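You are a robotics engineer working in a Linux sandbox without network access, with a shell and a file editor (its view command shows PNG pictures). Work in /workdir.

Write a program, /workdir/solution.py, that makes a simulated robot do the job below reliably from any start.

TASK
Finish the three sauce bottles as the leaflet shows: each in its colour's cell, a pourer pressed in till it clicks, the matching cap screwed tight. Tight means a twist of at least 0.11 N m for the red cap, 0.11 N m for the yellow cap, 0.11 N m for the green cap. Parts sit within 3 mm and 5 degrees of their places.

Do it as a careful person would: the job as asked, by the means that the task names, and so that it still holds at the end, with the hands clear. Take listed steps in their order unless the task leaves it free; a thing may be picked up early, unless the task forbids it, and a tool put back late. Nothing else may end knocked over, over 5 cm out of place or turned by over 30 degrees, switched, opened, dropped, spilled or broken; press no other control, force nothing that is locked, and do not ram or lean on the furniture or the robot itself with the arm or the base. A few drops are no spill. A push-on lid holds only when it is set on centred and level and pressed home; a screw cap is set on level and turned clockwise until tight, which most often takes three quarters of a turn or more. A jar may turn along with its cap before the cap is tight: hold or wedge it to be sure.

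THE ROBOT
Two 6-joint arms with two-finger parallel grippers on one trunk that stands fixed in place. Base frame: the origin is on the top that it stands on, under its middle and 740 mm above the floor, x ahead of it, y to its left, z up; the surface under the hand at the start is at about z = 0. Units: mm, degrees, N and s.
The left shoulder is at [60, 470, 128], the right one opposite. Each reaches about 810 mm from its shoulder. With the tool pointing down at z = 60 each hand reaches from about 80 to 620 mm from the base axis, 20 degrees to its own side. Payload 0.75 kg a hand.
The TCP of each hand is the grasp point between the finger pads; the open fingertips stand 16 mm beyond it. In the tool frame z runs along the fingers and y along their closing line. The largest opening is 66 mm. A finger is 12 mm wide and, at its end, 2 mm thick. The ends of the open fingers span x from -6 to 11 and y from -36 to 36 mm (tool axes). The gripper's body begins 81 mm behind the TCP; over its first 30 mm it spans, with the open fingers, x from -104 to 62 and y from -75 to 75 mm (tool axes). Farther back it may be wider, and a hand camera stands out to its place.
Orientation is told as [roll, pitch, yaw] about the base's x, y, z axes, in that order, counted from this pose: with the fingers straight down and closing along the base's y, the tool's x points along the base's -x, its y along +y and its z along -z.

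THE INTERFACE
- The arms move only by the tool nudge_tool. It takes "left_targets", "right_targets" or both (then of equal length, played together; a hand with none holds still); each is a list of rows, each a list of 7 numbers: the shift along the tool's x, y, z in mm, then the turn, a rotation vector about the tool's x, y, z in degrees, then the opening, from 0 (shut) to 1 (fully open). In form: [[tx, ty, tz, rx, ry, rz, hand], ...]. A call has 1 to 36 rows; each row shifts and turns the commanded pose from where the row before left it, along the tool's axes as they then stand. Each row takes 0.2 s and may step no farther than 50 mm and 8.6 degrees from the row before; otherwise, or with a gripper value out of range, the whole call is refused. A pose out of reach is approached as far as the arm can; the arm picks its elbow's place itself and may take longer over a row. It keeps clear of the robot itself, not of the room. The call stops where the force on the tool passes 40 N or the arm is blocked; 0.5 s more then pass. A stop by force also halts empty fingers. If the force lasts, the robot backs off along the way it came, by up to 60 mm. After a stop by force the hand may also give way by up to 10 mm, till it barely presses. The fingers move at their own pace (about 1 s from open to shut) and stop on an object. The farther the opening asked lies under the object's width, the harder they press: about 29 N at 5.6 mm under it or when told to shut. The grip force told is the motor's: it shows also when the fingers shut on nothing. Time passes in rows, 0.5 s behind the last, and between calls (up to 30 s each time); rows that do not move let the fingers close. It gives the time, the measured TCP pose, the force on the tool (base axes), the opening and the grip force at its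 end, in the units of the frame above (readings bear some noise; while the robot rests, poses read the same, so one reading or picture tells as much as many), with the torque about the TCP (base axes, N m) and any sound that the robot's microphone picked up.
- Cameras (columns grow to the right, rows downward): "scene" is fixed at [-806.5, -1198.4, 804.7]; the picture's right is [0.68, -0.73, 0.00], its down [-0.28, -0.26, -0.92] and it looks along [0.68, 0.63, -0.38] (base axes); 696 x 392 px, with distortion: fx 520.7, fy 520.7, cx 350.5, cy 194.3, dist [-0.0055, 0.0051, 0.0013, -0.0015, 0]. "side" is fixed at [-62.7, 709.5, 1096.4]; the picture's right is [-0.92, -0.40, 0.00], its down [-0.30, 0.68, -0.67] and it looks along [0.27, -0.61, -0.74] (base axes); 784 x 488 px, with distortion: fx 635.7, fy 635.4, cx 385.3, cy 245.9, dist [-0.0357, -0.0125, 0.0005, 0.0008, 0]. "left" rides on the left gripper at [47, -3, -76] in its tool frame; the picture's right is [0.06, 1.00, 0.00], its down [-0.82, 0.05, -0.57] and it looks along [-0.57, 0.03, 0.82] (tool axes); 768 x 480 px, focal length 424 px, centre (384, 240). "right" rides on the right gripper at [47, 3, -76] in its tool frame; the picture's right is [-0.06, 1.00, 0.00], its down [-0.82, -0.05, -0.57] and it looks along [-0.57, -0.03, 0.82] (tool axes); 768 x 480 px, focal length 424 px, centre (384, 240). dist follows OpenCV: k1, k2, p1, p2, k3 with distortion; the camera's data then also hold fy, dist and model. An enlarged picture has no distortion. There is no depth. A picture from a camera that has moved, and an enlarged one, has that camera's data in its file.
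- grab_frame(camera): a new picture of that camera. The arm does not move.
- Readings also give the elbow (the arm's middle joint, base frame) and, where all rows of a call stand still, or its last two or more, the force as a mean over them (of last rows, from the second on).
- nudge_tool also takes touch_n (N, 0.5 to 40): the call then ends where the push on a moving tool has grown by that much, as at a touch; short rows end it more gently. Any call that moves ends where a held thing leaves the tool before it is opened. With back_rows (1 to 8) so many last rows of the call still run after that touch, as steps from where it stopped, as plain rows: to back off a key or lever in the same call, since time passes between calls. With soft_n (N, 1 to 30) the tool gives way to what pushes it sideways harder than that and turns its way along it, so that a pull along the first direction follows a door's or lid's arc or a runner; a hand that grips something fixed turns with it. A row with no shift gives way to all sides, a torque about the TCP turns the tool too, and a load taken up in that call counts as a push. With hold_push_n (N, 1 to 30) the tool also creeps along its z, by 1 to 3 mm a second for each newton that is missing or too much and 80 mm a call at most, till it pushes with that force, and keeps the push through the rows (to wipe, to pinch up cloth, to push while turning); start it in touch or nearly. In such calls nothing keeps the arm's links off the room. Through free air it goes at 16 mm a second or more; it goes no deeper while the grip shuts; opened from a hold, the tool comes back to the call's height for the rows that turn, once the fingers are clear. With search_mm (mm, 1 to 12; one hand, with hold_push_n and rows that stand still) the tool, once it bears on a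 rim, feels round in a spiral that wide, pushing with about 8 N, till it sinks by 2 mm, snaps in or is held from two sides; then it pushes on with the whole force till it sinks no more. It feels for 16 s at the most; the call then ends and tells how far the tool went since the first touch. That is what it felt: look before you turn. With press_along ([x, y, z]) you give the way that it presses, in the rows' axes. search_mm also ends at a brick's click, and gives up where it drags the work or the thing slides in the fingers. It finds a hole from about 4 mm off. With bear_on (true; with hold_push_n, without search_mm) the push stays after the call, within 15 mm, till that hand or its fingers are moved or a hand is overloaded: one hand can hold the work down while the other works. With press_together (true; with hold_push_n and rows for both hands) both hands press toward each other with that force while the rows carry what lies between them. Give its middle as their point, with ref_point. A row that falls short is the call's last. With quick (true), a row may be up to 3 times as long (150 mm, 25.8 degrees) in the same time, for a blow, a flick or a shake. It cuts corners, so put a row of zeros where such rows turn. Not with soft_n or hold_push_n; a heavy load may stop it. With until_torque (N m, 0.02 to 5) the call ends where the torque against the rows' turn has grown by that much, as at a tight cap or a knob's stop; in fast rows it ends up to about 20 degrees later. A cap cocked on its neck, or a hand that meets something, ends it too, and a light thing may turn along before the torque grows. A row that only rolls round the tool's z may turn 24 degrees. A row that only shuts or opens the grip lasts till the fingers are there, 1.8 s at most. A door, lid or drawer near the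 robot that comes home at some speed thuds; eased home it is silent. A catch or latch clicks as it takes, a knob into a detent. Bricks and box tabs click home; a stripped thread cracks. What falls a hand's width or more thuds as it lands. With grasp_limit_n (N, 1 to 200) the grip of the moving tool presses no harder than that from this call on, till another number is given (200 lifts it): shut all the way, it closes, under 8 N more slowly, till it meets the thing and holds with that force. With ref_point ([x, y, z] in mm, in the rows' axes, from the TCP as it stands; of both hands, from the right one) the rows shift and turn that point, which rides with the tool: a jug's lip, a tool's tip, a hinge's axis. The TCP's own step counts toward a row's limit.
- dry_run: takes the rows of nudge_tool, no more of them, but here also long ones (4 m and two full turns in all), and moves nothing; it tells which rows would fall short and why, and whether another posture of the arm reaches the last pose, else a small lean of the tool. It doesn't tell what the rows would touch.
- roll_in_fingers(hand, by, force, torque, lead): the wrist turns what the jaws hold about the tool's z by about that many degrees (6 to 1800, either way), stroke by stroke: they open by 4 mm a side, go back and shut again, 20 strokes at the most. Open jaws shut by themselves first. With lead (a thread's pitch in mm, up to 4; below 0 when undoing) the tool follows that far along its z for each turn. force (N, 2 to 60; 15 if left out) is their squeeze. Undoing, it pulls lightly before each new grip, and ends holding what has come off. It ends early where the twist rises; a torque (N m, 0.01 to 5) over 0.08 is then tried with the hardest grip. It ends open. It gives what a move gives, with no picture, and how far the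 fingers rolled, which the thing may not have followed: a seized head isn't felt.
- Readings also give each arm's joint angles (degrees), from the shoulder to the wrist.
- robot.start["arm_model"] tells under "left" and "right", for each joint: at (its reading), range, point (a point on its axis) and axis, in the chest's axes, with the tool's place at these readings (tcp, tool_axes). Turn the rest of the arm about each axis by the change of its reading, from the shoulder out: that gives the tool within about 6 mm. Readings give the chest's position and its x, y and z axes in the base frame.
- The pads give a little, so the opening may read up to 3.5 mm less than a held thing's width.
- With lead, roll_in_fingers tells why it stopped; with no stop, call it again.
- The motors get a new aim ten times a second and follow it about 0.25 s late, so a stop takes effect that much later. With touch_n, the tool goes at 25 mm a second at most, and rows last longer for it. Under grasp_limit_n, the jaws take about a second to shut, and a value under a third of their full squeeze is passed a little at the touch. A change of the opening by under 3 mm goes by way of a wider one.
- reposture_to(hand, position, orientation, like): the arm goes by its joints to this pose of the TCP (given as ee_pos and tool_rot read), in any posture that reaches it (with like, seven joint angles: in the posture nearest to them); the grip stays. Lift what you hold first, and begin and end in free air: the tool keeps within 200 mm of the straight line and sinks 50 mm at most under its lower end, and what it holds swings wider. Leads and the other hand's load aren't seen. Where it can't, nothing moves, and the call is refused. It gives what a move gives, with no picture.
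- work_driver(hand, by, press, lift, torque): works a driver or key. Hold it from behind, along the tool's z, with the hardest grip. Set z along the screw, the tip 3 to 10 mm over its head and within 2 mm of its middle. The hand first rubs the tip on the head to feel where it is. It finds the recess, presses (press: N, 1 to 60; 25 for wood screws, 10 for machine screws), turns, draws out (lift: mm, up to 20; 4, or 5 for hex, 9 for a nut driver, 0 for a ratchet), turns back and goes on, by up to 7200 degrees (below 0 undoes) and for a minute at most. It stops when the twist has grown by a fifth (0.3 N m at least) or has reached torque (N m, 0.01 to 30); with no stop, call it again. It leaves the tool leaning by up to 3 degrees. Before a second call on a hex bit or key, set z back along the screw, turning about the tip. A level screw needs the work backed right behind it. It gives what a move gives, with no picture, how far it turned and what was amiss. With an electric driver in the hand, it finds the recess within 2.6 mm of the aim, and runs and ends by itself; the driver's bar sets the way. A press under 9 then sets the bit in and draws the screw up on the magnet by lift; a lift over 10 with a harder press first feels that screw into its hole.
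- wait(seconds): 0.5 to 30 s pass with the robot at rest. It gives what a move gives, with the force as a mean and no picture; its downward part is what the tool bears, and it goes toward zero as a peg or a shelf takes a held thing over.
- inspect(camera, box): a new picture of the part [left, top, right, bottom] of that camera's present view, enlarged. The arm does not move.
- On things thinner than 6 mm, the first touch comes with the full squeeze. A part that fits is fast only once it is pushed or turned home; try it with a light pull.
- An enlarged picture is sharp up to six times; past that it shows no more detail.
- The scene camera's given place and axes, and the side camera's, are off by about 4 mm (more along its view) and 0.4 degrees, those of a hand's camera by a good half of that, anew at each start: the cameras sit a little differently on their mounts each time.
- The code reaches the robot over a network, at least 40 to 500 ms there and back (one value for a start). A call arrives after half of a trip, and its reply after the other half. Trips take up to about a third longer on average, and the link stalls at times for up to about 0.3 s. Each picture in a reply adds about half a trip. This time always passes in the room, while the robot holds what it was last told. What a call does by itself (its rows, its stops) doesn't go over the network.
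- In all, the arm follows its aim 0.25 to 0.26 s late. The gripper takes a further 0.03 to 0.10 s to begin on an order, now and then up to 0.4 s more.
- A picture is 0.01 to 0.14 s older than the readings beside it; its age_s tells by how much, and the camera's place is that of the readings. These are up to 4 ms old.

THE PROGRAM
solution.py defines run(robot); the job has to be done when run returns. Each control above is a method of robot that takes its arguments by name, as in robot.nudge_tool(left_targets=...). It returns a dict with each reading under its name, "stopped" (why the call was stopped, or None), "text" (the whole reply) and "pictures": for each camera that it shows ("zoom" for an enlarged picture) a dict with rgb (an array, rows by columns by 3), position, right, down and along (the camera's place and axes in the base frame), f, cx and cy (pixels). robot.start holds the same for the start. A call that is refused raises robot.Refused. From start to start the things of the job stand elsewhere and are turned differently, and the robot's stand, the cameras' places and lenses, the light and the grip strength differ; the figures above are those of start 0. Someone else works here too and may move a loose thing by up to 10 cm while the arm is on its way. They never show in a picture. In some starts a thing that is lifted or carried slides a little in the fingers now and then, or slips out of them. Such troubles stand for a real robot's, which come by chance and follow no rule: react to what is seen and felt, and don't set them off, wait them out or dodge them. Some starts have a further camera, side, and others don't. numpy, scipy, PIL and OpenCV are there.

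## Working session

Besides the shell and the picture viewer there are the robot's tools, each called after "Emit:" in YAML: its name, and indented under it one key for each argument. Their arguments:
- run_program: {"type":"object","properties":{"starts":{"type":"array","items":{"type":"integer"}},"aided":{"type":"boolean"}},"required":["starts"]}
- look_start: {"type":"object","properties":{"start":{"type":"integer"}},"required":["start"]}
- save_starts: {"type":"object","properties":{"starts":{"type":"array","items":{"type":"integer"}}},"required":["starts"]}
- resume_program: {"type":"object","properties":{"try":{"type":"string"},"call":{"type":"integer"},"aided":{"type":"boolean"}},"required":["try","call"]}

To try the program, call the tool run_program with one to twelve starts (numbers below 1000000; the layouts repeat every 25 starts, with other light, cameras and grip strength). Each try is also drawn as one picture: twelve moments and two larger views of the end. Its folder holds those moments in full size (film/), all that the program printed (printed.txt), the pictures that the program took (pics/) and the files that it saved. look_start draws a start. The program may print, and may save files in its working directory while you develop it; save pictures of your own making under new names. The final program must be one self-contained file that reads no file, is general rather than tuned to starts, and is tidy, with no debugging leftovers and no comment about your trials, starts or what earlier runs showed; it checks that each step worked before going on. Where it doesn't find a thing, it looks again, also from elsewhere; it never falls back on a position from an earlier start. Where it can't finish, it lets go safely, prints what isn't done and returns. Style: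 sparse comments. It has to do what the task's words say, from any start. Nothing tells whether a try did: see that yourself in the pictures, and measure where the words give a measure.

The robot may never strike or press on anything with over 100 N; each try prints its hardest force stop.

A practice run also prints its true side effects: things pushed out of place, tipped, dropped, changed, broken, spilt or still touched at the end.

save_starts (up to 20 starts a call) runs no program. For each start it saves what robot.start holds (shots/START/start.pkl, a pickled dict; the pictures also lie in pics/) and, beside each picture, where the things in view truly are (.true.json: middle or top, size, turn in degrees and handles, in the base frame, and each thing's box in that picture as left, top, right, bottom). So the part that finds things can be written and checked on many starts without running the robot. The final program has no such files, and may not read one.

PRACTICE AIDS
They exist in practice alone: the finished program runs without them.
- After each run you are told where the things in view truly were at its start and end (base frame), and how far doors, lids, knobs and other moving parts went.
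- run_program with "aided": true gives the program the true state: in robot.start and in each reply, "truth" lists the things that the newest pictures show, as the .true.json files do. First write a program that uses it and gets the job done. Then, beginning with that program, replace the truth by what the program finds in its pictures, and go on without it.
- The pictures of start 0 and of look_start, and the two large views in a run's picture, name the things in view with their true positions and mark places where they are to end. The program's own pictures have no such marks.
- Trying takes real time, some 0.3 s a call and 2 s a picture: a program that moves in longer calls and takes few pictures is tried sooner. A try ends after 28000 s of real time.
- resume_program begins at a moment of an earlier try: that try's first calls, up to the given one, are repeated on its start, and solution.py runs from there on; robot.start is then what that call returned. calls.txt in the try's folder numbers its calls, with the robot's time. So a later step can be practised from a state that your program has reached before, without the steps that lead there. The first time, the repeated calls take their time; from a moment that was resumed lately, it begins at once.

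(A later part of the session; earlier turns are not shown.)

```bash
cd /workdir && cat dev/wrap.py lg.sh exp/rp.py; ls runs | tail -15
```

```text
# ================= development wrapper (not part of the final program)
import pickle as _pk, time as _tm, traceback as _tb, os as _os
np.set_printoptions(linewidth=250, suppress=True, precision=1)
_DROPS=0; _UNDO=0
class _D: n=0; drops=0; undo=0; txt=None; clock=0; truth={}; t0=_tm.process_time(); quiet=0; replies=[]; job=None
def _p(*a):
    if _D.txt is None: _D.txt=open('out.txt','w')
    print('%4d %5.0f'%(_D.n,_D.clock),*a,file=_D.txt,flush=True)
class _Robot:
    def __init__(s,r): s.r=r; s.rng=np.random.default_rng(int(abs(sum(r.start['left_ee_pos'])*100))); s.start=r.start; s.Refused=r.Refused; s.note(r.start); _D.replies.append(('start',{},s.strip(r.start)))
    def strip(s,r):
        r=dict(r); r['pictures']={k:{a:b for a,b in p.items() if a!='rgb'} for k,p in r.get('pictures',{}).items()}; return r
    def note(s,r):
        for t in r.get('truth') or []:
            n=t['name']
            if any(w in n for w in('bottle','cap','caddy','pourer','leaflet')):
                c=np.array(t['centre']); L=_D.truth.setdefault(n,[])
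                if 'pourer' in n:
                    if not any(norm(c-o)<2.5 for o in L[-12:]): L.append(c); _p('      truth',n,t['centre'],t['tilt'])
                elif not L or norm(c-L[-1])>2.5: L.append(c); _p('      truth',n,t['centre'],t['yaw'],t['tilt'])
    def __getattr__(s,name):
        f=getattr(s.r,name)
        def g(**kw):
            if _DROPS and name=='nudge_tool':
                key='left_targets' if 'left_targets' in kw else 'right_targets'; arm=_D.job.arms[key[0]=='r']
                if arm.held and arm.held.seat is None and _D.drops<_DROPS and s.rng.random()<.045:
                    _D.drops+=1; rows=kw[key]; k=int(s.rng.integers(len(rows))); _p('INJECT DROP',_fmt(arm.held),k,len(rows))
                    f(**{key:rows[:k]+[[0,0,0,0,0,0,min((arm.opening+5)/66,1)]]*2}); kw[key]=rows[k:]
            r=f(**kw); _D.n+=1; _D.clock=r.get('clock',_D.clock); s.note(r); _D.replies.append((name,kw,s.strip(r)))
            if name=='nudge_tool':
                side='left' if 'left_targets' in kw else 'right'
                extra=[l for l in r['text'].split('\n') if not l.startswith(('left','right','clock','chest','stops so'))]
                _p('    .',side[0],len(kw[side+'_targets']),np.array(r[side+'_ee_pos']),'g',r[side+'_finger_gap'],'F',np.array(r[side+'_force']),'tz',r[side+'_ft_torque'][2],'q6',r[side+'_joint angles'][6],*(['>>',r['stopped'],' / '.join(extra)[:300]] if r['stopped'] or extra else []))
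            return r
        return g
def _fmt(a):
    if isinstance(a,Arm): return a.side
    if isinstance(a,Part): return COLOURS[a.cell][0]+a.shape.name+('' if a.T is None else '%s t%d'%(a.centre.round(),angle(a.T[:3,2],UP)))
    if isinstance(a,Hold): return 'hold(slant %d w %d %s)'%(a.slant,a.width,a.T[:3,3])
    if isinstance(a,np.ndarray) and a.shape==(4,4): return 'T%s z%s'%(a[:3,3],(a[:3,2]*100).round())
    if isinstance(a,(list,tuple)): return '['+' '.join(map(_fmt,a))+']'
    if isinstance(a,View): return 'v%d'%a.n
    if isinstance(a,float): return '%.2f'%a
    if callable(a) or isinstance(a,Plan): return ''
    return str(a)
def _trace(cls,name,enter=True,quiet=False):
    if not hasattr(cls,name): return
    f=getattr(cls,name)
    def g(self,*a,**k):
        if enter: _p('>',name,*map(_fmt,a))
        _D.quiet+=quiet; t=_tm.process_time()
        try: r=f(self,*a,**k)
        except Trouble as e: _p('! ',name,'TROUBLE',e); raise
        finally: _D.quiet-=quiet
        t=_tm.process_time()-t
        if r is not None: _p('<',name,_fmt(r),'cpu %.0f'%t if t>3 else '')
        return r
    setattr(cls,name,g)
def _draw(views,part,T,tag):
    ims=[]
    for v in views[-4:]:
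        im=v.rgb[...,::-1].copy(); e=outline(v,part.shape,part.colour,T)
        if e:
            for p in e[1]: cv2.circle(im,(int(p[0]*16),int(p[1]*16)),16,(255,255,0),-1,16,4)
        cv2.putText(im,'%d'%v.n,(5,25),0,.8,(255,255,255),2); ims.append(im)
    cv2.imwrite('z%04d_%s.jpg'%(_D.n,tag),np.hstack(ims))
_fit0,_best0,_look0,_watch0,_caddy0,_hol0,_settle0=fit_part,best_fit,Arm.look,Rig.watch_hold,Rig.watch_caddy,hollowness,Arm.settle
def fit_part(views,part,T,*a,**k):
    f=_fit0(views,part,T,*a,**k)
    if not _D.quiet:
        held=views[-1].arm.held is part
        if f:
            d=gap(T,f['T']); d=np.kron(np.eye(2),views[-1].tool[:3,:3].T)@d if held else d
            _p('   fit','held' if held else '',part.shape.name,len(views),'share %.2f last %.2f'%(f['share'],f['last']),d)
            if not held: _draw(views,part,f['T'],part.shape.name)
        else: _p('   fit',part,'NONE')
    return f
def best_fit(views,part,guesses,reaches):
    _D.quiet+=1; f=_best0(views,part,guesses,reaches); _D.quiet-=1
    if not _D.quiet:
        _p('   best',part.shape.name,f and ('%.2f'%f['share'],gap(guesses[0],f['T']),_fmt(f['T'])))
        if f: _draw(views,part,f['T'],'best')
    return f
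_top0=find_top
def find_top(views,shape,T,*a):
    f=_top0(views,shape,T,*a); _p('   top',shape.name,'share %.2f'%f['share'],(inv(T)@f['T'])[:3,3]); ims=[]
    for v in views:
        im=v.rgb[...,::-1].copy()
        for p in v.project(apply(f['T'],ring(10.7 if shape is BOTTLE else 2.5,shape.height,20))): cv2.circle(im,(int(p[0]*16),int(p[1]*16)),14,(255,255,0),-1,16,4)
        ims.append(im)
    cv2.imwrite('z%04d_top.jpg'%_D.n,np.hstack(ims)); return f
def _look(self):
    v=_look0(self); v.n=_D.n; return v
def _watch(self,arm,view):
    _watch0(self,arm,view); _p('   hold',_fmt(arm.hold)); 
    keep=view.labels; _draw([view],arm.held,view.tool@arm.hold,'held')
def _caddy(self,view):
    c=self.calibration; before=c.places and c.caddy; T=view.T; n=len(c.places); m=len(c.sightings); _caddy0(self,view)
    if view.over_caddy is not None or len(c.sightings)>m:
        _p('   caddy',view.arm.side,'NEW PLACE' if len(c.places)>n else '','added' if len(c.sightings)>m else 'local',gap(before@pose(UP*46),T@inv(view.over_caddy)@pose(UP*46)) if n and view.over_caddy is not None else '')
def hollowness(view,T):
    h=_hol0(view,T)
    if h is not None: _p('   hollow',view.n,'%.2f'%h,_fmt(T))
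    return h
def _settle(self,T,*a,**k):
    n=_D.n; r=_settle0(self,T,*a,**k); _p('   settle',_D.n-n,gap(T,self.tool)); return r
Arm.look,Rig.watch_hold,Rig.watch_caddy,Arm.settle=_look,_watch,_caddy,_settle
_seat0=Rig.find_seat
def _seat(self,arm,part):
    r=_seat0(self,arm,part)
    if r and part.shape is CAP and _D.undo<2*_UNDO: _D.undo+=1; part.seat=shifted(part.seat,UP*3); _p('INJECT HIGH')
    return r
Rig.find_seat=_seat
for _n in 'survey calibrate find_again examine take let_go set_down line_up enter press screw tighten fasten find_seat unscrew put_down_here advance finish free_hands lift stroke'.split(): _trace(Job,_n)
for _n in 'sight_place lower next_part'.split(): _trace(Job,_n,False)
for _n in 'choose'.split(): _trace(Plan,_n,False)
_trace(Search,'find',True,True)
_run0=run
def run(robot):
    init=Job.__init__
    def keep(self,r): _D.job=self; init(self,r)
    Job.__init__=keep
    try: _run0(_Robot(robot))
    except Exception: _p('CRASH',_tb.format_exc()); print(_tb.format_exc()[-600:])
    j=_D.job; _p('END',sum(p.done for p in j.room.parts),'cpu %.0f'%(_tm.process_time()-_D.t0)); print(_D.n,'calls')
    _pk.dump(_D.replies,open('replies.pkl','wb'))
#!/bin/bash
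# lg.sh run from to [pattern to leave out]
awk -v a=${2:-0} -v b=${3:-99999} '$1>=a && $1<=b' /workdir/runs/$1/out.txt | grep -Ev "${4:-zzzz}" | sed 's/  */ /g; s/\[ /[/g; s/\. / /g' | cut -c1-${W:-170}
"""replay a recorded run with its own solution.py; replay(run, upto) -> module, job, views by call number"""
import sys,glob,pickle,types,os,tempfile
import numpy as np,cv2
class Stop(BaseException): pass
def replay(run,upto=10**9,source=None):
    d=f'/workdir/runs/{run}'; R=pickle.load(open(d+'/replies.pkl','rb'))
    files=sorted(f for f in glob.glob(d+'/pics/*.png'))
    start=[f for f in files if os.path.basename(f).startswith('000_')]; files=[f for f in files if f not in start]
    class Rob:
        class Refused(Exception): pass
        def __init__(s): s.start=R[0][2]; s.k=0; s.p=0
        def __getattr__(s,name):
            def f(**kw):
                s.k+=1
                if s.k>upto or s.k>=len(R): raise Stop
                n,_,r=R[s.k]
                if n!=name: print('diverged at',s.k); raise Stop
                for c,p in r['pictures'].items(): p['rgb']=cv2.imread(files[s.p])[...,::-1].copy(); s.p+=1
                return r
            return f
    M=types.ModuleType('M'); exec(compile(open(source or d+'/solution.py').read(),'SOL','exec'),M.__dict__)
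    os.makedirs('/tmp/rp',exist_ok=True); os.chdir('/tmp/rp'); views={}; look=M.Arm.look
    def keep(self):
        v=look(self); views[v.n]=v; return v
    M.Arm.look=keep
    try: M.run(Rob())
    except Stop: pass
    os.chdir('/workdir')
    return M,M._D.job,views
if __name__=='__main__':
    M,job,views=replay(sys.argv[1])
    out={n:dict(T=v.T,tool=v.tool,f=v.f,centre=v.centre,opening=v.opening,rgb=v.rgb,labels=v.labels,over_caddy=v.over_caddy) for n,v in views.items()}
    pickle.dump((out,job.room.caddy),open('/tmp/views_%s.pkl'%sys.argv[1],'wb'))
014_start2
014_start3
014_start5
014_start7
015_start11
015_start15
015_start16
015_start18
015_start19
015_start21
015_start22
015_start23
015_start24
015_start6
015_start8
```

```bash
cd /workdir && W=150 ./lg.sh 015_start19 95 260 '    \. |truth' | head -120; cat runs/015_start19/printed.txt
```

```text
 95 200 caddy left added [-0.3 0.2 -0 0 0 -0.1]
 97 204 caddy left added [0.1 -0.2 -0.1 -0 0 0 ]
 99 212 fit bottle 3 share 0.51 last 0.57 [0.2 0.7 0 0 -0.3 0.3]
 99 212 fit bottle 3 share 0.52 last 0.57 [0.2 0.6 -5.8 -0 -0.3 0.3]
 99 212 fit bottle 3 share 0.52 last 0.58 [0.2 0.6 -11.7 -0.1 -0.3 0.3]
 99 212 < find_seat True 
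 99 212 < next_part gbottle[338 197 67.] t0 
 99 212 > finish gbottle[338 197 67.] t0
 99 212 > advance gbottle[338 197 67.] t0
 99 212 < choose [left hold(slant 15 w 42 [-14.1 0 67.2]) T[340.7 194.7 79.5] z[-20 15 -97.]] 
 99 212 > examine left gbottle[338 197 67.] t0
 103 219 caddy left added [0.5 -0.1 -0.6 0.1 0.1 -0 ]
 105 224 best bottle ('0.46', array([-0.3, 0.7, -0.4, 0.2, 0.2, -0 ]), 'T[337.5 197.2 10.5] z[0 0 100.]')
 105 224 < examine [v101 v103 v105] 
 105 224 < choose [left hold(slant 15 w 42 [-14.1 0 67.2]) T[340.7 195.1 79.1] z[-21 16 -97.]] 
 105 224 > take left gbottle[338 197 67.] t0 hold(slant 15 w 42 [-14.1 0 67.2]) T[340.7 195.1 79.1] z[-21 16 -97.] [v101 v103 v105]
 107 227 fit bottle 4 share 0.51 last 0.70 [-0.5 -0.6 -1.1 -0.3 0.2 0 ]
 108 230 settle 1 [0.4 0.6 -2.6 -0.1 0.3 -0.3]
 110 235 > lift left
 112 238 fit held bottle 1 share 0.49 last 0.52 [1.1 0.5 -0.1 -0.1 1.1 -0.4]
 112 238 fit held bottle 1 share 0.24 last 0.25 [1 0.1 0.1 0.1 1.1 -0.3]
 112 238 fit held bottle 1 share 0.52 last 0.56 [-2.1 -0.2 -1.3 0.2 -2.1 -0.2]
 112 238 fit held bottle 1 share 0.23 last 0.25 [1.8 0.1 -0.6 0.1 1.9 -0.3]
 112 238 fit held bottle 1 share 0.32 last 0.34 [-3.3 -0.3 1 0.3 -2.9 -0.2]
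 112 238 fit held bottle 1 share 0.33 last 0.36 [1.9 0.5 -1.7 -0.5 1.5 -0.1]
 112 238 fit held bottle 1 share 0.23 last 0.25 [1.6 0.1 -1.2 0.1 1.5 -0.1]
 112 238 fit held bottle 1 share 0.51 last 0.55 [-1.5 -0.2 -3.8 0.2 -2.1 -0.2]
 112 238 fit held bottle 1 share 0.21 last 0.22 [2.8 0.2 -1.3 -0.1 2.6 -0.1]
 112 238 fit held bottle 1 share 0.31 last 0.33 [-1.7 -0.3 -0.4 0.3 -1.9 -0.2]
 112 238 fit held bottle 1 share 0.21 last 0.23 [0.3 -0.4 -0.8 -0.1 0.1 -0.3]
 112 238 fit held bottle 1 share 0.25 last 0.27 [1.6 -0.3 -1.3 -0.1 1.4 -0.4]
 112 238 fit held bottle 1 share 0.20 last 0.21 [-2.4 -0.5 -2.3 -0.1 -2.6 -0.4]
 112 238 fit held bottle 1 share 0.19 last 0.20 [1.3 -0.3 -0.6 -0 1.4 -0.4]
 112 238 fit held bottle 1 share 0.29 last 0.31 [-0.4 -0.3 -1.8 0.4 -0.9 -0.2]
 112 238 fit held bottle 1 share 0.24 last 0.26 [-0.2 -0.2 -0.3 -0.1 -0.4 0 ]
 112 238 fit held bottle 1 share 0.19 last 0.21 [-0.1 0.1 0.2 0.1 0 -0.2]
 112 238 fit held bottle 1 share 0.22 last 0.23 [-2.4 0.1 -0.9 -0 -2.5 0.1]
 112 238 fit held bottle 1 share 0.22 last 0.24 [0.3 0 0.5 0.1 0.4 -0.1]
 112 238 fit held bottle 1 share 0.07 last 0.07 [-0.4 0 -0.3 0 -0.5 0.1]
 112 238 hold T[-12.3 0.5 69.6] z[24 -0 -97.]
 112 238 < lift v112 
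 112 238 > enter left T[322.4 -60.1 82.8] z[-6 -23 -97.]
 112 238 > line_up left T[322.4 -60.1 82.8] z[-6 -23 -97.]
 113 238 fit held bottle 1 share 0.51 last 0.55 [0.4 0.2 0.1 -0.2 0.2 0.2]
 113 238 fit held bottle 1 share 0.28 last 0.30 [-1 -0.1 0.3 0.1 -0.8 0.2]
 113 238 fit held bottle 1 share 0.52 last 0.56 [-3.1 -0.5 -1.1 0.2 -3.1 0.1]
 113 238 fit held bottle 1 share 0.27 last 0.29 [1.1 -0 -0.1 -0 1.2 0.1]
 113 238 fit held bottle 1 share 0.11 last 0.12 [-1.1 -0.3 0.6 -0.1 -0.9 -0 ]
 113 238 fit held bottle 1 share 0.48 last 0.52 [1 0.1 -2.4 -0.1 0.4 0.3]
 113 238 fit held bottle 1 share 0.28 last 0.30 [0.1 -0.1 -0.6 0 0 0.5]
 113 238 fit held bottle 1 share 0.51 last 0.55 [-2.6 -0.4 -3.7 0.1 -3.1 0.2]
 113 238 fit held bottle 1 share 0.29 last 0.31 [2.2 0.1 -1.1 -0.2 1.9 0.5]
 113 238 fit held bottle 1 share 0.29 last 0.31 [-2.6 -0.4 0 0.3 -2.8 -0.2]
 113 238 fit held bottle 1 share 0.31 last 0.33 [-0.2 0.4 -1 0.1 -0.6 0.4]
 113 238 fit held bottle 1 share 0.30 last 0.33 [1.3 0 -1.7 -0.1 0.8 0.7]
 113 238 fit held bottle 1 share 0.48 last 0.52 [-2 -0.3 -6.1 0.1 -3.1 0.2]
 113 238 fit held bottle 1 share 0.28 last 0.31 [2.9 0.2 -2.3 -0.2 2.4 0.4]
 113 238 fit held bottle 1 share 0.28 last 0.30 [-1.3 -0.4 -1.4 0.2 -1.8 -0.3]
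 113 238 fit held bottle 1 share 0.26 last 0.27 [0.6 -0.3 -1.4 -0.2 0.1 0.2]
 113 238 fit held bottle 1 share 0.21 last 0.23 [-0.4 0.1 -0.1 -0 -0.5 0.3]
 113 238 fit held bottle 1 share 0.21 last 0.22 [-2.7 0.1 -2.6 -0.4 -3.2 0.2]
 113 238 fit held bottle 1 share 0.24 last 0.26 [-0 0.2 0.2 -0 0 0.3]
 113 238 fit held bottle 1 share 0.23 last 0.24 [1.4 0.3 -2.2 0 0.8 0.1]
 113 238 hold T[-11.9 0.7 69.7] z[24 -1 -97.]
 115 247 fit held bottle 1 share 0.47 last 0.51 [0.2 0.1 -0.2 -0 0.1 -0.1]
 115 247 fit held bottle 1 share 0.29 last 0.32 [-0.9 -0.1 0.5 -0.1 -0.5 0.2]
 115 247 fit held bottle 1 share 0.48 last 0.51 [-3.3 -0.3 -1.4 0.2 -3.3 -0.3]
 115 247 fit held bottle 1 share 0.34 last 0.37 [1.5 0.1 -0.1 -0 1.6 0 ]
 115 247 fit held bottle 1 share 0.20 last 0.21 [-1.2 -0.1 1.8 -0.3 -0.8 0.4]
 115 247 fit held bottle 1 share 0.30 last 0.33 [-1.5 -0.2 0.1 -0.1 -1.4 0.2]
 115 247 fit held bottle 1 share 0.32 last 0.34 [0.5 -0.1 -0.5 -0.1 0.4 0 ]
 115 247 fit held bottle 1 share 0.48 last 0.51 [-2.7 -0.2 -3.7 0.1 -3.2 -0.1]
 115 247 fit held bottle 1 share 0.32 last 0.35 [2.5 0.2 -1.3 0.2 2.3 -0.5]
 115 247 fit held bottle 1 share 0.34 last 0.36 [-1.8 -0.2 1 0.2 -1.9 -0.1]
 115 247 fit held bottle 1 share 0.31 last 0.34 [0 -0.4 -0.7 0 -0.2 -0.4]
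 115 247 fit held bottle 1 share 0.35 last 0.38 [1.6 -0.2 -1.9 0.1 1.1 -0 ]
 115 247 fit held bottle 1 share 0.34 last 0.37 [0.9 -0.3 -1.9 0.2 0.4 0 ]
 115 247 fit held bottle 1 share 0.25 last 0.27 [0.9 -0.4 -0.6 -0.2 0.8 0.1]
 115 247 fit held bottle 1 share 0.33 last 0.35 [-1.3 -0.2 -1.1 0.2 -1.7 -0.1]
 115 247 fit held bottle 1 share 0.24 last 0.26 [0.4 -0 -0.4 -0.1 0.2 -0.1]
 115 247 fit held bottle 1 share 0.26 last 0.28 [-0.2 0.2 -0.1 0.1 -0.3 0.2]
 115 247 fit held bottle 1 share 0.25 last 0.27 [-1.8 -0.3 -3.1 0.2 -1.9 -0.1]
 115 247 fit held bottle 1 share 0.27 last 0.29 [0.9 0.2 -0.6 0.1 0.8 0.1]
 115 247 fit held bottle 1 share 0.26 last 0.28 [-0.9 -0.1 1.5 0.1 -0.8 -0.1]
 115 247 hold T[-11.8 0.8 69.5] z[24 -1 -97.]
 117 252 fit held bottle 1 share 0.51 last 0.55 [-0.1 -0.2 -0.2 0.1 -0.1 -0.1]
 117 252 fit held bottle 1 share 0.32 last 0.35 [-0.9 0 0.7 0.1 -0.5 -0.1]
 117 252 fit held bottle 1 share 0.54 last 0.58 [-3.8 -0.2 -1.7 0.1 -3.8 -0.4]
 117 252 fit held bottle 1 share 0.37 last 0.41 [1.2 0.1 -0 -0 1.4 -0 ]
 117 252 fit held bottle 1 share 0.15 last 0.16 [-1 -0.1 1.1 -0.1 -0.8 0.3]
 117 252 fit held bottle 1 share 0.53 last 0.57 [0.3 -0.1 -2.9 0 -0.1 0.1]
 117 252 fit held bottle 1 share 0.34 last 0.36 [0.3 -0.2 -0.5 0.2 0.4 -0 ]
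 117 252 fit held bottle 1 share 0.48 last 0.51 [-3.2 -0.3 -4.1 0.2 -3.6 -0.1]
 117 252 fit held bottle 1 share 0.40 last 0.43 [2.3 0.1 -1.3 0 2.2 -0 ]
 117 252 fit held bottle 1 share 0.37 last 0.40 [-1.9 -0.6 1 0.4 -2 -0 ]
 117 252 fit held bottle 1 share 0.28 last 0.31 [-0.3 0.1 -1 0.2 -0.5 0.1]
 117 252 fit held bottle 1 share 0.34 last 0.37 [1.5 -0.2 -1.8 0.3 1.3 -0 ]
 117 252 fit held bottle 1 share 0.32 last 0.34 [1.8 -0.5 -0.8 0.4 1.3 -0.1]
 117 252 fit held bottle 1 share 0.36 last 0.39 [3.2 -0.1 -2.6 0.2 2.8 0.1]
 117 252 fit held bottle 1 share 0.36 last 0.38 [-1.5 -0.6 -1.4 0.4 -1.9 -0.1]
 117 252 fit held bottle 1 share 0.25 last 0.27 [-0.4 0.1 0.2 0.1 -0.5 -0.2]
 117 252 fit held bottle 1 share 0.27 last 0.30 [0.4 0.2 -0.3 0.1 0.4 0.1]
 117 252 fit held bottle 1 share 0.20 last 0.21 [0.5 0.5 -0.3 0.2 0.5 0.3]
 117 252 fit held bottle 1 share 0.25 last 0.27 [1.4 0.3 -0.4 0 1.5 0.1]
 117 252 fit held bottle 1 share 0.20 last 0.22 [-1.1 0.1 1 0.4 -1.1 0.3]
 117 252 hold T[-11.9 0.6 69.3] z[24 -0 -97.]
 119 258 fit held bottle 1 share 0.44 last 0.48 [0.1 0 0 0 -0 -0.1]
 119 258 fit held bottle 1 share 0.24 last 0.26 [-1.1 -0 0.4 0.2 -0.7 0.2]
 119 258 fit held bottle 1 share 0.52 last 0.56 [-3.5 -0.1 -1 0.1 -3.4 -0.3]
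 119 258 fit held bottle 1 share 0.28 last 0.30 [1.1 0.2 0.3 -0.2 1.3 -0 ]
 119 258 fit held bottle 1 share 0.14 last 0.15 [-0.3 0.2 -0.3 -0.4 -0.4 0 ]
 119 258 fit held bottle 1 share 0.48 last 0.52 [0.8 -0.2 -2.2 0.1 0.2 0.1]
 119 258 fit held bottle 1 share 0.22 last 0.24 [0 -0 -0.4 -0.1 -0 -0 ]
 119 258 fit held bottle 1 share 0.49 last 0.53 [-2.9 -0.1 -3.3 0.1 -3.3 -0.1]
 119 258 fit held bottle 1 share 0.31 last 0.34 [2 0.4 -0.9 -0.4 1.8 0 ]
 119 258 fit held bottle 1 share 0.36 last 0.39 [-1.4 -0.1 2.2 0.2 -1.4 -0.3]
 119 258 fit held bottle 1 share 0.23 last 0.24 [-0.9 -0.2 -1 -0 -1.3 0.1]
 119 258 fit held bottle 1 share 0.26 last 0.28 [1.1 -0.1 -1.4 -0.1 0.6 0.1]
 119 258 fit held bottle 1 share 0.46 last 0.49 [-2.2 -0.2 -5.8 0.1 -3.2 0 ]
 119 258 fit held bottle 1 share 0.20 last 0.22 [0.5 -0.3 -0.2 -0.1 0.5 -0.1]
bottle of the green cell: its place is not where it was
bottle of the green cell: the fingers did not get round it
bottle of the yellow cell: no clear way
bottle of the yellow cell: no clear way
bottle of the yellow cell: no clear way
bottle of the yellow cell: no clear way
bottle of the yellow cell: no clear way
bottle of the yellow cell: no clear way
bottle of the yellow cell: no clear way
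bottle of the yellow cell: no clear way
bottle of the yellow cell: no clear way
Not done: cap of the yellow cell, bottle of the yellow cell, pourer of the yellow cell
576 calls
```

```bash
cd /workdir && cat src/e_parts.py src/c_arm.py
```

```text
# ---------------------------------------------------------------- the parts

def lathe(*profile):
    return np.concatenate([ring(r, z) for r, z in profile])


def rounded_box(half, corner, *levels):
    rim = ring(1, 0, 16) @ rz(11.25).T
    return np.concatenate([rim * corner + np.sign(rim) * (half - corner) + UP * z for z in levels])


class Shape:
    """A kind of part, z up from its foot.

    pieces: convex, with their colours (None: the part's own); solids, balls: its bulk at rest and in the hand;
    width, opening: of the fingers on it and before; grips: how far they pass its axis, and how low they reach;
    slant: how far from its axis the hand may come when fitting it; rests: tilts at which it can be let go;
    level: the height of its foot when fitted; entry: how far above that it is still free;
    sure: the share of its edges that must show for it to count as seen.
    """

    def __init__(self, name, height, radius, pieces, solids, balls, width, opening, grips, slant, rests, level,
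                 entry, sure):
        self.name, self.height, self.radius, self.pieces, self.solids = name, height, radius, pieces, solids
        self.width, self.opening, self.grips, self.slant = width, opening, grips, slant
        self.rests, self.level, self.entry, self.sure = rests, level, entry, sure
        self.middle, self.points = UP * height / 2, np.concatenate([points for points, _ in pieces])
        self.balls = np.array([(0, 0, z, r) for z, r in balls], float)

    def solids_at(self, T):
        return [(T @ pose(UP * z), half) for z, half in self.solids]


BOTTLE = Shape('bottle', 112., 21., [(rounded_box(20.8, 3, 1, 80), None), (lathe((10.7, 97), (10.7, 112)), PALE)],
               solids=[(44, (21, 21, 44)), (100, (11.5, 12))], balls=[(20, 29), (45, 29), (70, 29), (103, 14)],
               width=42, opening=60, grips=[(14, 53)], slant=25, rests=(0, 90), level=12.3, entry=42, sure=.36)
POURER = Shape('pourer', 24., 10.2, [(lathe((6, 0), (7.3, 1.5), (7.3, 9)), PALE), (lathe((10.2, 9), (10.2, 11)), PALE),
                                     (lathe((6.5, 11), (6.5, 21.5), (4, 24)), PALE)],
               solids=[(12, (7, 12)), (10, (10.2, 1))], balls=[(11, 12)],
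               width=13, opening=27, grips=[(6, 11.8), (3.5, 11.8)],
               slant=25, rests=(0, 6, 12, 69), level=115.3, entry=16, sure=.45)
CAP = Shape('cap', 35., 15.5, [(lathe((15.3, 0), (15.3, 33), (14, 35)), None)],
            solids=[(17.5, (15.5, 17.5))], balls=[(13, 18), (22, 18)],
            width=31, opening=47, grips=[(12, 7), (8, 13)],
            slant=5, rests=(0, 7, 14, 90), level=108.8, entry=33, sure=.45)
ORDER = [BOTTLE, POURER, CAP]


class Part:
    """A loose part has its pose in the base frame, one in the caddy its seat in the caddy's."""

    def __init__(self, room, shape, cell):
        self.room, self.shape, self.cell, self.colour = room, shape, cell, PALE if shape is POURER else cell
        self.loose, self.seat, self.lost_at = None, None, None
        self.done, self.clicked, self.rounds, self.fastenings = False, False, 0, 0

    def lose(self, near):
        self.loose, self.seat, self.lost_at, self.done = None, None, near, False

    @property
    def T(self):
        return self.loose if self.seat is None else self.room.caddy @ self.seat

    @property
    def centre(self):
        return apply(self.T, self.shape.middle)

    @property
    def beneath(self):
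        """The finished parts under it, from the bottle up."""
        return [part for shape in ORDER[:ORDER.index(self.shape)] for part in self.room.parts
                if part.shape is shape and part.cell == self.cell and part.done]

    @property
    def home(self):
        """Where it belongs, in the caddy's frame."""
        x, y = CELL_X[self.cell], 0
        for part in self.beneath:
            x, y, _ = apply(part.seat, UP * part.shape.height)
        return pose([x, y, self.shape.level])

    @property
    def upright(self):
        return angle(self.T[:3, 2], UP) < 4.5

    @property
    def at_home(self):
        return self.seat is not None and self.upright and norm(gap(self.home, self.seat)[:3]) < 2.8

    def __str__(self):
        return f'{self.shape.name} of the {COLOURS[self.cell]} cell'


LABEL_AT, LABEL_OUT = rectangle_edges((0, 56.7, 21.2), (16.2, 12.4), (8, 5))
FACES = [rz(90 * k) @ np.array([[0, 0, 1.], [1, 0, 0], [0, 1, 0]]) for k in range(4)]


def label_edges(view, T):
    """Like outline, for the white fields on those faces of a bottle that are turned to the camera."""
    for face in FACES:
        F = T @ pose(R=face)
        P = apply(F, LABEL_AT)
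        if unit(view.T[:3, 3] - P.mean(0)) @ F[:3, 2] > .2:
            out = LABEL_OUT @ F[:3, :3].T
            yield P, *view.normals(P, out @ skew(F[:3, 2]), out), np.full(len(P), PALE)


def outline(view, shape, colour, T):
    """Points of a part's silhouette: their places, pixels, normals and colours."""
    hulls, found = [], []
    for points, own in shape.pieces:
        P = apply(T, points)
        if ((P - view.T[:3, 3]) @ view.T[:3, 2]).min() < 15:
            return None
        xy = view.project(P)
        k = cv2.convexHull(xy.astype(np.float32), returnPoints=False)[:, 0]
        k = np.append(k, k[0])
        sides = xy[k[1:]] - xy[k[:-1]]
        lengths = np.hypot(*sides.T) + 1e-9
        normals = sides[:, ::-1] * [1, -1] / lengths[:, None]
        marks = np.append(0, np.cumsum(lengths))
        n = int(min(max(marks[-1] / 5, 14), 70))
        at = (np.arange(n) + .5) * marks[-1] / n
        i = np.searchsorted(marks, at) - 1
        P = P[k[i]] + ((at - marks[i]) / lengths[i])[:, None] * (P[k[i + 1]] - P[k[i]])
        hulls.append((normals, (normals * xy[k[:-1]]).sum(1)))
        found.append((P, view.project(P), normals[i], np.full(n, colour if own is None else own)))
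    for j, (P, xy, normals, colours) in enumerate(found):
        free = np.ones(len(P), bool)
        for i, (n, c) in enumerate(hulls):
            if i != j:
                free &= ((xy + 2 * normals) @ n.T - c).max(1) > 0
        found[j] = P[free], xy[free], normals[free], colours[free]
    if shape is BOTTLE:
        found += label_edges(view, T)
    return [np.concatenate(column) for column in zip(*found)]


def fit_part(views, part, T, spread, reaches, plain=0., play=.7, swell=.3):
    """Refines a part's pose on its edges.

    spread tells how far the pose may be off (mm and degrees, along the last three columns' axes if it is a matrix);
    all views but the last may be off by play, and all edges by swell (pixels).
    The share tells how many of the edges were found in their places.
    """
    middle, n = pose(part.shape.middle), len(views)
    start = T = T @ middle
    weak = np.diag(np.r_[np.zeros(6), 1 / swell ** 2, np.full(2 * n - 2, 1 / play ** 2), 400, 400])
    weak[:6, :6] = np.diag(1 / np.square(spread)) if np.ndim(spread) == 1 else np.linalg.inv(spread @ spread.T)
    extra = np.zeros(2 * n + 1)
    for reach in reaches:
        rows, shown = [], np.zeros(n)
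        for k, view in enumerate(views):
            edge = outline(view, part.shape, part.colour, T @ inv(middle))
            if edge is None:
                continue
            P, xy, normals, colours = edge
            scale = view.f / norm(T[:3, 3] - view.T[:3, 3])
            pixels = int(min(max(reach * scale, 2), 30))
            A = np.zeros((len(P), 2 * n + 10))
            A[:, :6], A[:, 6], A[:, 7 + 2 * k:9 + 2 * k] = view.slopes(P, normals, T[:3, 3]), 1, normals * scale
            xy = xy + normals * (A[:, 6:-3] @ extra)[:, None]
            ok, A[:, -3] = view.borders(xy, normals, colours, pixels, plain)
            A[:, -2:] = max(.25 * pixels, .6), k
            clear = (sample(view.labels, xy + normals * [[[4]], [[-4]]], True) != HIDDEN).all(0)
            clear &= ~view.behind(part.room.caddy, P)
            shown[k] = clear.sum()
            rows.append(A[ok & clear])
        if sum(map(len, rows)) < 10:
            return None
        A = np.concatenate(rows)
        A, (y, width, owner), x = A[:, :-3], A[:, -3:].T, np.zeros(2 * n + 7)
        drift = np.r_[gap(start, T), extra]
        for _ in range(5):
            w = 1 / (1 + ((y - A @ x) / width) ** 2) / (1 + width)
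            H = A.T @ (A * w[:, None]) + weak
            x = np.linalg.solve(H, A.T @ (w * y) - weak @ drift)
        T, extra = moved(T, x), extra + x[6:]
    counts = np.bincount(owner.astype(int), np.exp(-((y - A @ x) / 1.2) ** 2), n)
    return dict(T=T @ inv(middle), share=counts.sum() / (shown.sum() + 10), last=counts[-1] / (shown[-1] + 5))


# On top of a part (a bottle's rim, the hole in a pourer): radii of bright circles, of dark ones, and the least contrast.
CIRCLES = {BOTTLE: ((8.8, 9.5, 10.2), (7.7, 11.4), .08), POURER: ((2.1, 2.9), (.5, 1), .3)}


def find_top(views, shape, T, heights=(0,)):
    """Shifts an upright part's pose till the circles on its top show best; the share tells how far round they do."""
    *circles, least = CIRCLES[shape]
    images, best = [np.log(view.rgb.min(2) + np.float32(25)) for view in views], np.zeros(3)
    for spots in (grid(*[np.arange(-4, 4.1, .5)] * 2, heights), grid(*[np.arange(-.6, .61, .15)] * 2, [0])):
        spots = spots + best
        bright, dark = [np.mean([[sample(image, view.project(apply(T, spots[:, None] + ring(r, shape.height, 24))))
                                  for view, image in zip(views, images)] for r in radii], 0) for radii in circles]
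        k = np.tanh((bright - dark) / .8).mean((0, 2)).argmax()
        best = spots[k]
    return dict(T=T @ pose(best), share=float(np.median((bright[:, k] - dark[:, k] > least).mean(1))))


# ---------------------------------------------------------------- the arms

UPPER, FOREARM, WRIST = np.array([60., 0, 300]), 300., 199.7
FLANGE = np.array([[0, 0, 1.], [0, 1, 0], [-1, 0, 0]])
FULL_REACH, SPARE, FULL_OPEN, TIP = norm(UPPER) + FOREARM, 12., 66., 15.7
# Spread of an arm's errors: joint zeros, tool offset, base offset, sag of shoulder, elbow and wrist.
ERROR_SPREAD = np.array([1, 1, 1, 3, 2, 2, 4, 3, 4, .5, .5, 2, 3, 3, 2, .3, .3, .3, .4, .4, .5])


class Kinematics:
    """The joints of one arm and the errors of its readings."""

    def __init__(self, side, start):
        self.side, self.sign = side, -1 if side == 'left' else 1
        model = start['arm_model'][side]
        self.shoulder = np.array(model['point'][1], float) + np.round(start['chest position'])
        self.signs = np.array([self.sign, 1, 1, self.sign, 1, self.sign])
        limits = np.sort(np.delete(model['range'], 2, 0) * self.signs[:, None], axis=1)
        self.limits = np.clip(limits, np.c_[[-120, -180, 14, -115, 12, -180]], np.c_[[120, 180, 162, 115, 180, 180]])
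        self.errors = np.zeros(len(ERROR_SPREAD))
        self.fingers = np.eye(4)

    def joint_axes(self, q):
        """A point on each joint's axis, its direction, and the pose of the tool."""
        waist = rz(q[0])
        upper = waist @ ry(q[1])
        elbow = self.shoulder + upper @ UPPER
        fore = upper @ ry(q[2] - 90)
        wrist = elbow + fore[:, 0] * FOREARM
        rolled = fore @ rx(q[3])
        hand = rolled @ ry(q[4]) @ rx(q[5])
        points = np.array([self.shoulder, self.shoulder, elbow, wrist, wrist, wrist])
        axes = np.array([UP, waist[:, 1], waist[:, 1], fore[:, 0], rolled[:, 1], hand[:, 0]])
        return points, axes, pose(wrist + hand[:, 0] * WRIST, hand @ FLANGE)

    def solve(self, T):
        """Joint angles for poses as the readings tell them, and how much reach is left over."""
        d = T[..., :3, 3] - T[..., :3, 2] * WRIST - self.shoulder
        reach, upper, lean = np.linalg.norm(d, axis=-1), norm(UPPER), np.arctan2(UPPER[0], UPPER[2])
        span = np.clip(reach, 50, FULL_REACH - .01)
        waist = np.arctan2(d[..., 1], d[..., 0])
        shoulder = (np.arccos(d[..., 2] / reach) - lean
                    - np.arccos((upper ** 2 + span ** 2 - FOREARM ** 2) / (2 * upper * span)))
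        elbow = np.pi + lean - np.arccos((upper ** 2 + FOREARM ** 2 - span ** 2) / (2 * upper * FOREARM))
        c, s, cp, sp = np.cos(waist), np.sin(waist), np.sin(shoulder + elbow), -np.cos(shoulder + elbow)
        fore = np.stack([c * cp, s * cp, -sp, -s, c, 0 * c, c * sp, s * sp, cp], -1).reshape(*c.shape, 3, 3)
        M = fore @ T[..., :3, :3] @ FLANGE.T
        wrist = (np.arctan2(M[..., 1, 0], -M[..., 2, 0]), np.arccos(np.clip(M[..., 0, 0], -1, 1)),
                 np.arctan2(M[..., 0, 1], M[..., 0, 2]))
        return np.stack([waist, shoulder, elbow, *wrist], -1) / RAD, FULL_REACH - reach

    def levers(self, joints):
        """How far gravity reaches out from shoulder, elbow and wrist, relative to a usual posture."""
        points, axes, T = joints
        d = T[:3, 3] - points[[1, 2, 4]]
        return (d[:, 0] * axes[[1, 2, 4], 1] - d[:, 1] * axes[[1, 2, 4], 0]) / [300, 300, 200] - [1.5, .9, 0]

    def corrected(self, told, joints):
        """Where the hand really is when the readings give the pose told."""
        e, (points, axes, _) = self.errors, joints
        offsets = e[:6].copy()
        offsets[[1, 2, 4]] += e[18:] * self.levers(joints)
        T = told @ pose(e[6:9], turn(e[9:12]))
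        for j in range(5, -1, -1):
            T = about(points[j], turn(axes[j] * offsets[j])) @ T
        return shifted(about(self.shoulder, turn(e[15:18])) @ T, e[12:15])

    def jacobian(self, joints, point):
        points, axes, _ = joints
        return np.c_[np.cross(axes, point - points) * RAD, axes].T

    def error_slopes(self, joints, point):
        J, T = self.jacobian(joints, point), joints[2]
        return np.c_[J, carry(T[:3, 3], point) @ np.kron(np.eye(2), T[:3, :3]), carry(self.shoulder, point),
                     J[:, [1, 2, 4]] * self.levers(joints)]

    def tool_at(self, q):
        joints = self.joint_axes(q)
        return self.corrected(joints[2], joints) @ self.fingers

    def rough_joints(self, T):
        """Like solve, for true poses of the fingers; the sag is left out."""
        e = self.errors
        base = shifted(about(self.shoulder, turn(e[15:18])), e[12:15])
        q, spare = self.solve(inv(base) @ T @ inv(pose(e[6:9], turn(e[9:12])) @ self.fingers))
        return q - e[:6], spare

    def leeway(self, q):
        """How far the joints are from their limits."""
        return np.minimum(q - self.limits[:, 0], self.limits[:, 1] - q).min(-1)

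    def joints_for(self, T, margin=2., spare=25.):
        """The joint readings at which the fingers really stand at T; None if too near a limit or the full reach."""
        q, left = self.rough_joints(T)
        if left < spare:
            return None
        q[[1, 2, 4]] -= self.errors[18:] * self.levers(self.joint_axes(q))
        return q if self.leeway(q) > margin else None


class Calibration:
    """Estimates both arms' errors and the caddy's pose from all sightings of the caddy."""
    FLOOR = np.diag([.25, .25, .25, .06, .06, .06]) ** 2

    def __init__(self, arms):
        self.arms, self.sightings, self.places, self.guesses = arms, [], [], []

    @property
    def caddy(self):
        x, y, yaw = self.places[-1]
        return pose([x, y, 0], rz(yaw))

    def new_place(self, T, doubt=500.):
        """From now on the caddy stands within about doubt of T."""
        if self.places and (not self.sightings or self.sightings[-1][-1] < len(self.places) - 1):
            self.places.pop()
            doubt = max(doubt, self.guesses.pop()[1][0])
        self.places.append(np.array([T[0, 3], T[1, 3], heading(T[:3, 0])]))
        self.guesses.append((self.places[-1], np.array([doubt, doubt, doubt / 2])))

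    def doubt(self, arm, joints, caddy):
        """The covariance of where an arm's camera will see the caddy."""
        n, i = len(ERROR_SPREAD), self.arms.index(arm)
        A = np.zeros((6, len(self.covariance)))
        A[:, i * n:i * n + n] = arm.error_slopes(joints, caddy[:3, 3] + UP * CADDY_TOP)
        A[[0, 1, 5], [-3, -2, -1]] = -1
        return A @ self.covariance @ A.T

    def gain(self, arm, q):
        """How much a sighting at these joint angles would tell."""
        return np.linalg.slogdet(self.doubt(arm, arm.joint_axes(q), self.caddy) + 4 * self.FLOOR)[1]

    def weigh(self, view, fit, anywhere=False):
        """How surprising a sighting is, and the camera's likeliest pose in the caddy's frame."""
        caddy = on_table(view.T @ inv(fit['camera'])) if anywhere else self.caddy
        top, axes, expected = pose(UP * CADDY_TOP), np.kron(np.eye(2), caddy[:3, :3]), inv(caddy) @ view.T
        r = gap(top, expected @ inv(fit['camera']) @ top)
        doubt = axes.T @ self.doubt(view.arm, view.joints, caddy) @ axes + 16 * self.FLOOR
        doubt += anywhere * np.diag([400, 400, 0, 0, 0, 100])
        pull = np.linalg.solve(np.eye(6) + fit['info'] @ doubt, fit['info'] @ r)
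        return r @ pull, top @ inv(moved(top, doubt @ pull)) @ expected

    def add(self, view, fit):
        info = fit['info'] @ np.linalg.inv(np.eye(6) + self.FLOOR @ fit['info'])
        self.sightings.append((view.arm, view.told, view.joints, fit['camera'], (info + info.T) / 2,
                               len(self.places) - 1))
        for _ in range(3 if len(self.sightings) < 20 else 1):
            self.step()

    def step(self):
        n = len(ERROR_SPREAD)
        guesses, doubts = zip(*self.guesses)
        H = np.diag(1 / np.r_[ERROR_SPREAD, ERROR_SPREAD, np.ravel(doubts)] ** 2)
        b = -H @ np.r_[self.arms[0].errors, self.arms[1].errors, np.ravel(self.places) - np.ravel(guesses)]
        top = pose([0, 0, CADDY_TOP])
        for arm, told, joints, camera, info, k in self.sightings:
            x, y, yaw = self.places[k]
            caddy = pose([x, y, 0], rz(yaw)) @ top
            seen = arm.corrected(told @ inv(arm.mount), joints) @ arm.mount @ inv(camera) @ top
            local = np.kron(np.eye(2), rz(-yaw))
            r = local @ gap(seen, caddy)
            A = np.zeros((6, len(b)))
            i = self.arms.index(arm) * n
            A[:, i:i + n] = local @ arm.error_slopes(joints, caddy[:3, 3])
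            A[:, 2 * n + 3 * k:2 * n + 3 * k + 3] = -local[:, [0, 1, 5]]
            w = info / (1 + r @ info @ r / 40) if len(self.sightings) > 14 else info
            H += A.T @ w @ A
            b += A.T @ w @ r
        self.covariance = np.linalg.inv(H)
        x = self.covariance @ b
        for i, arm in enumerate(self.arms):
            arm.errors = arm.errors + x[i * n:i * n + n]
        self.places = [p + x[2 * n + 3 * k:2 * n + 3 * k + 3] for k, p in enumerate(self.places)]
```

```bash
cd /workdir && (OMP_NUM_THREADS=1 python3 exp/fs.py > /tmp/fs2.txt 2>&1; diff /tmp/fs1.txt /tmp/fs2.txt | head -40; tail -5 /tmp/fs2.txt)
```

```text
5s22  85 82 88 64(0.17/0.00) 70(0.57/0.00) 70(0.63/0.00) 73 71 70
5s23  84 82 90 70(0.76/0.00) 72(0.47/0.00) 75(0.71/0.00) 60 68 67
5s24  76 83 86 66(0.20/0.00) 61(0.18/0.00) 76(0.75/0.00) 68 69 72
5s6   88 84 84 75(0.75/0.00) 69(0.68/0.00) 73(0.59/0.00) 72 71 66
5s8   85 85 83 60(0.72/0.00) 76(0.65/0.00) 76(0.79/0.00) 68 69 58
```

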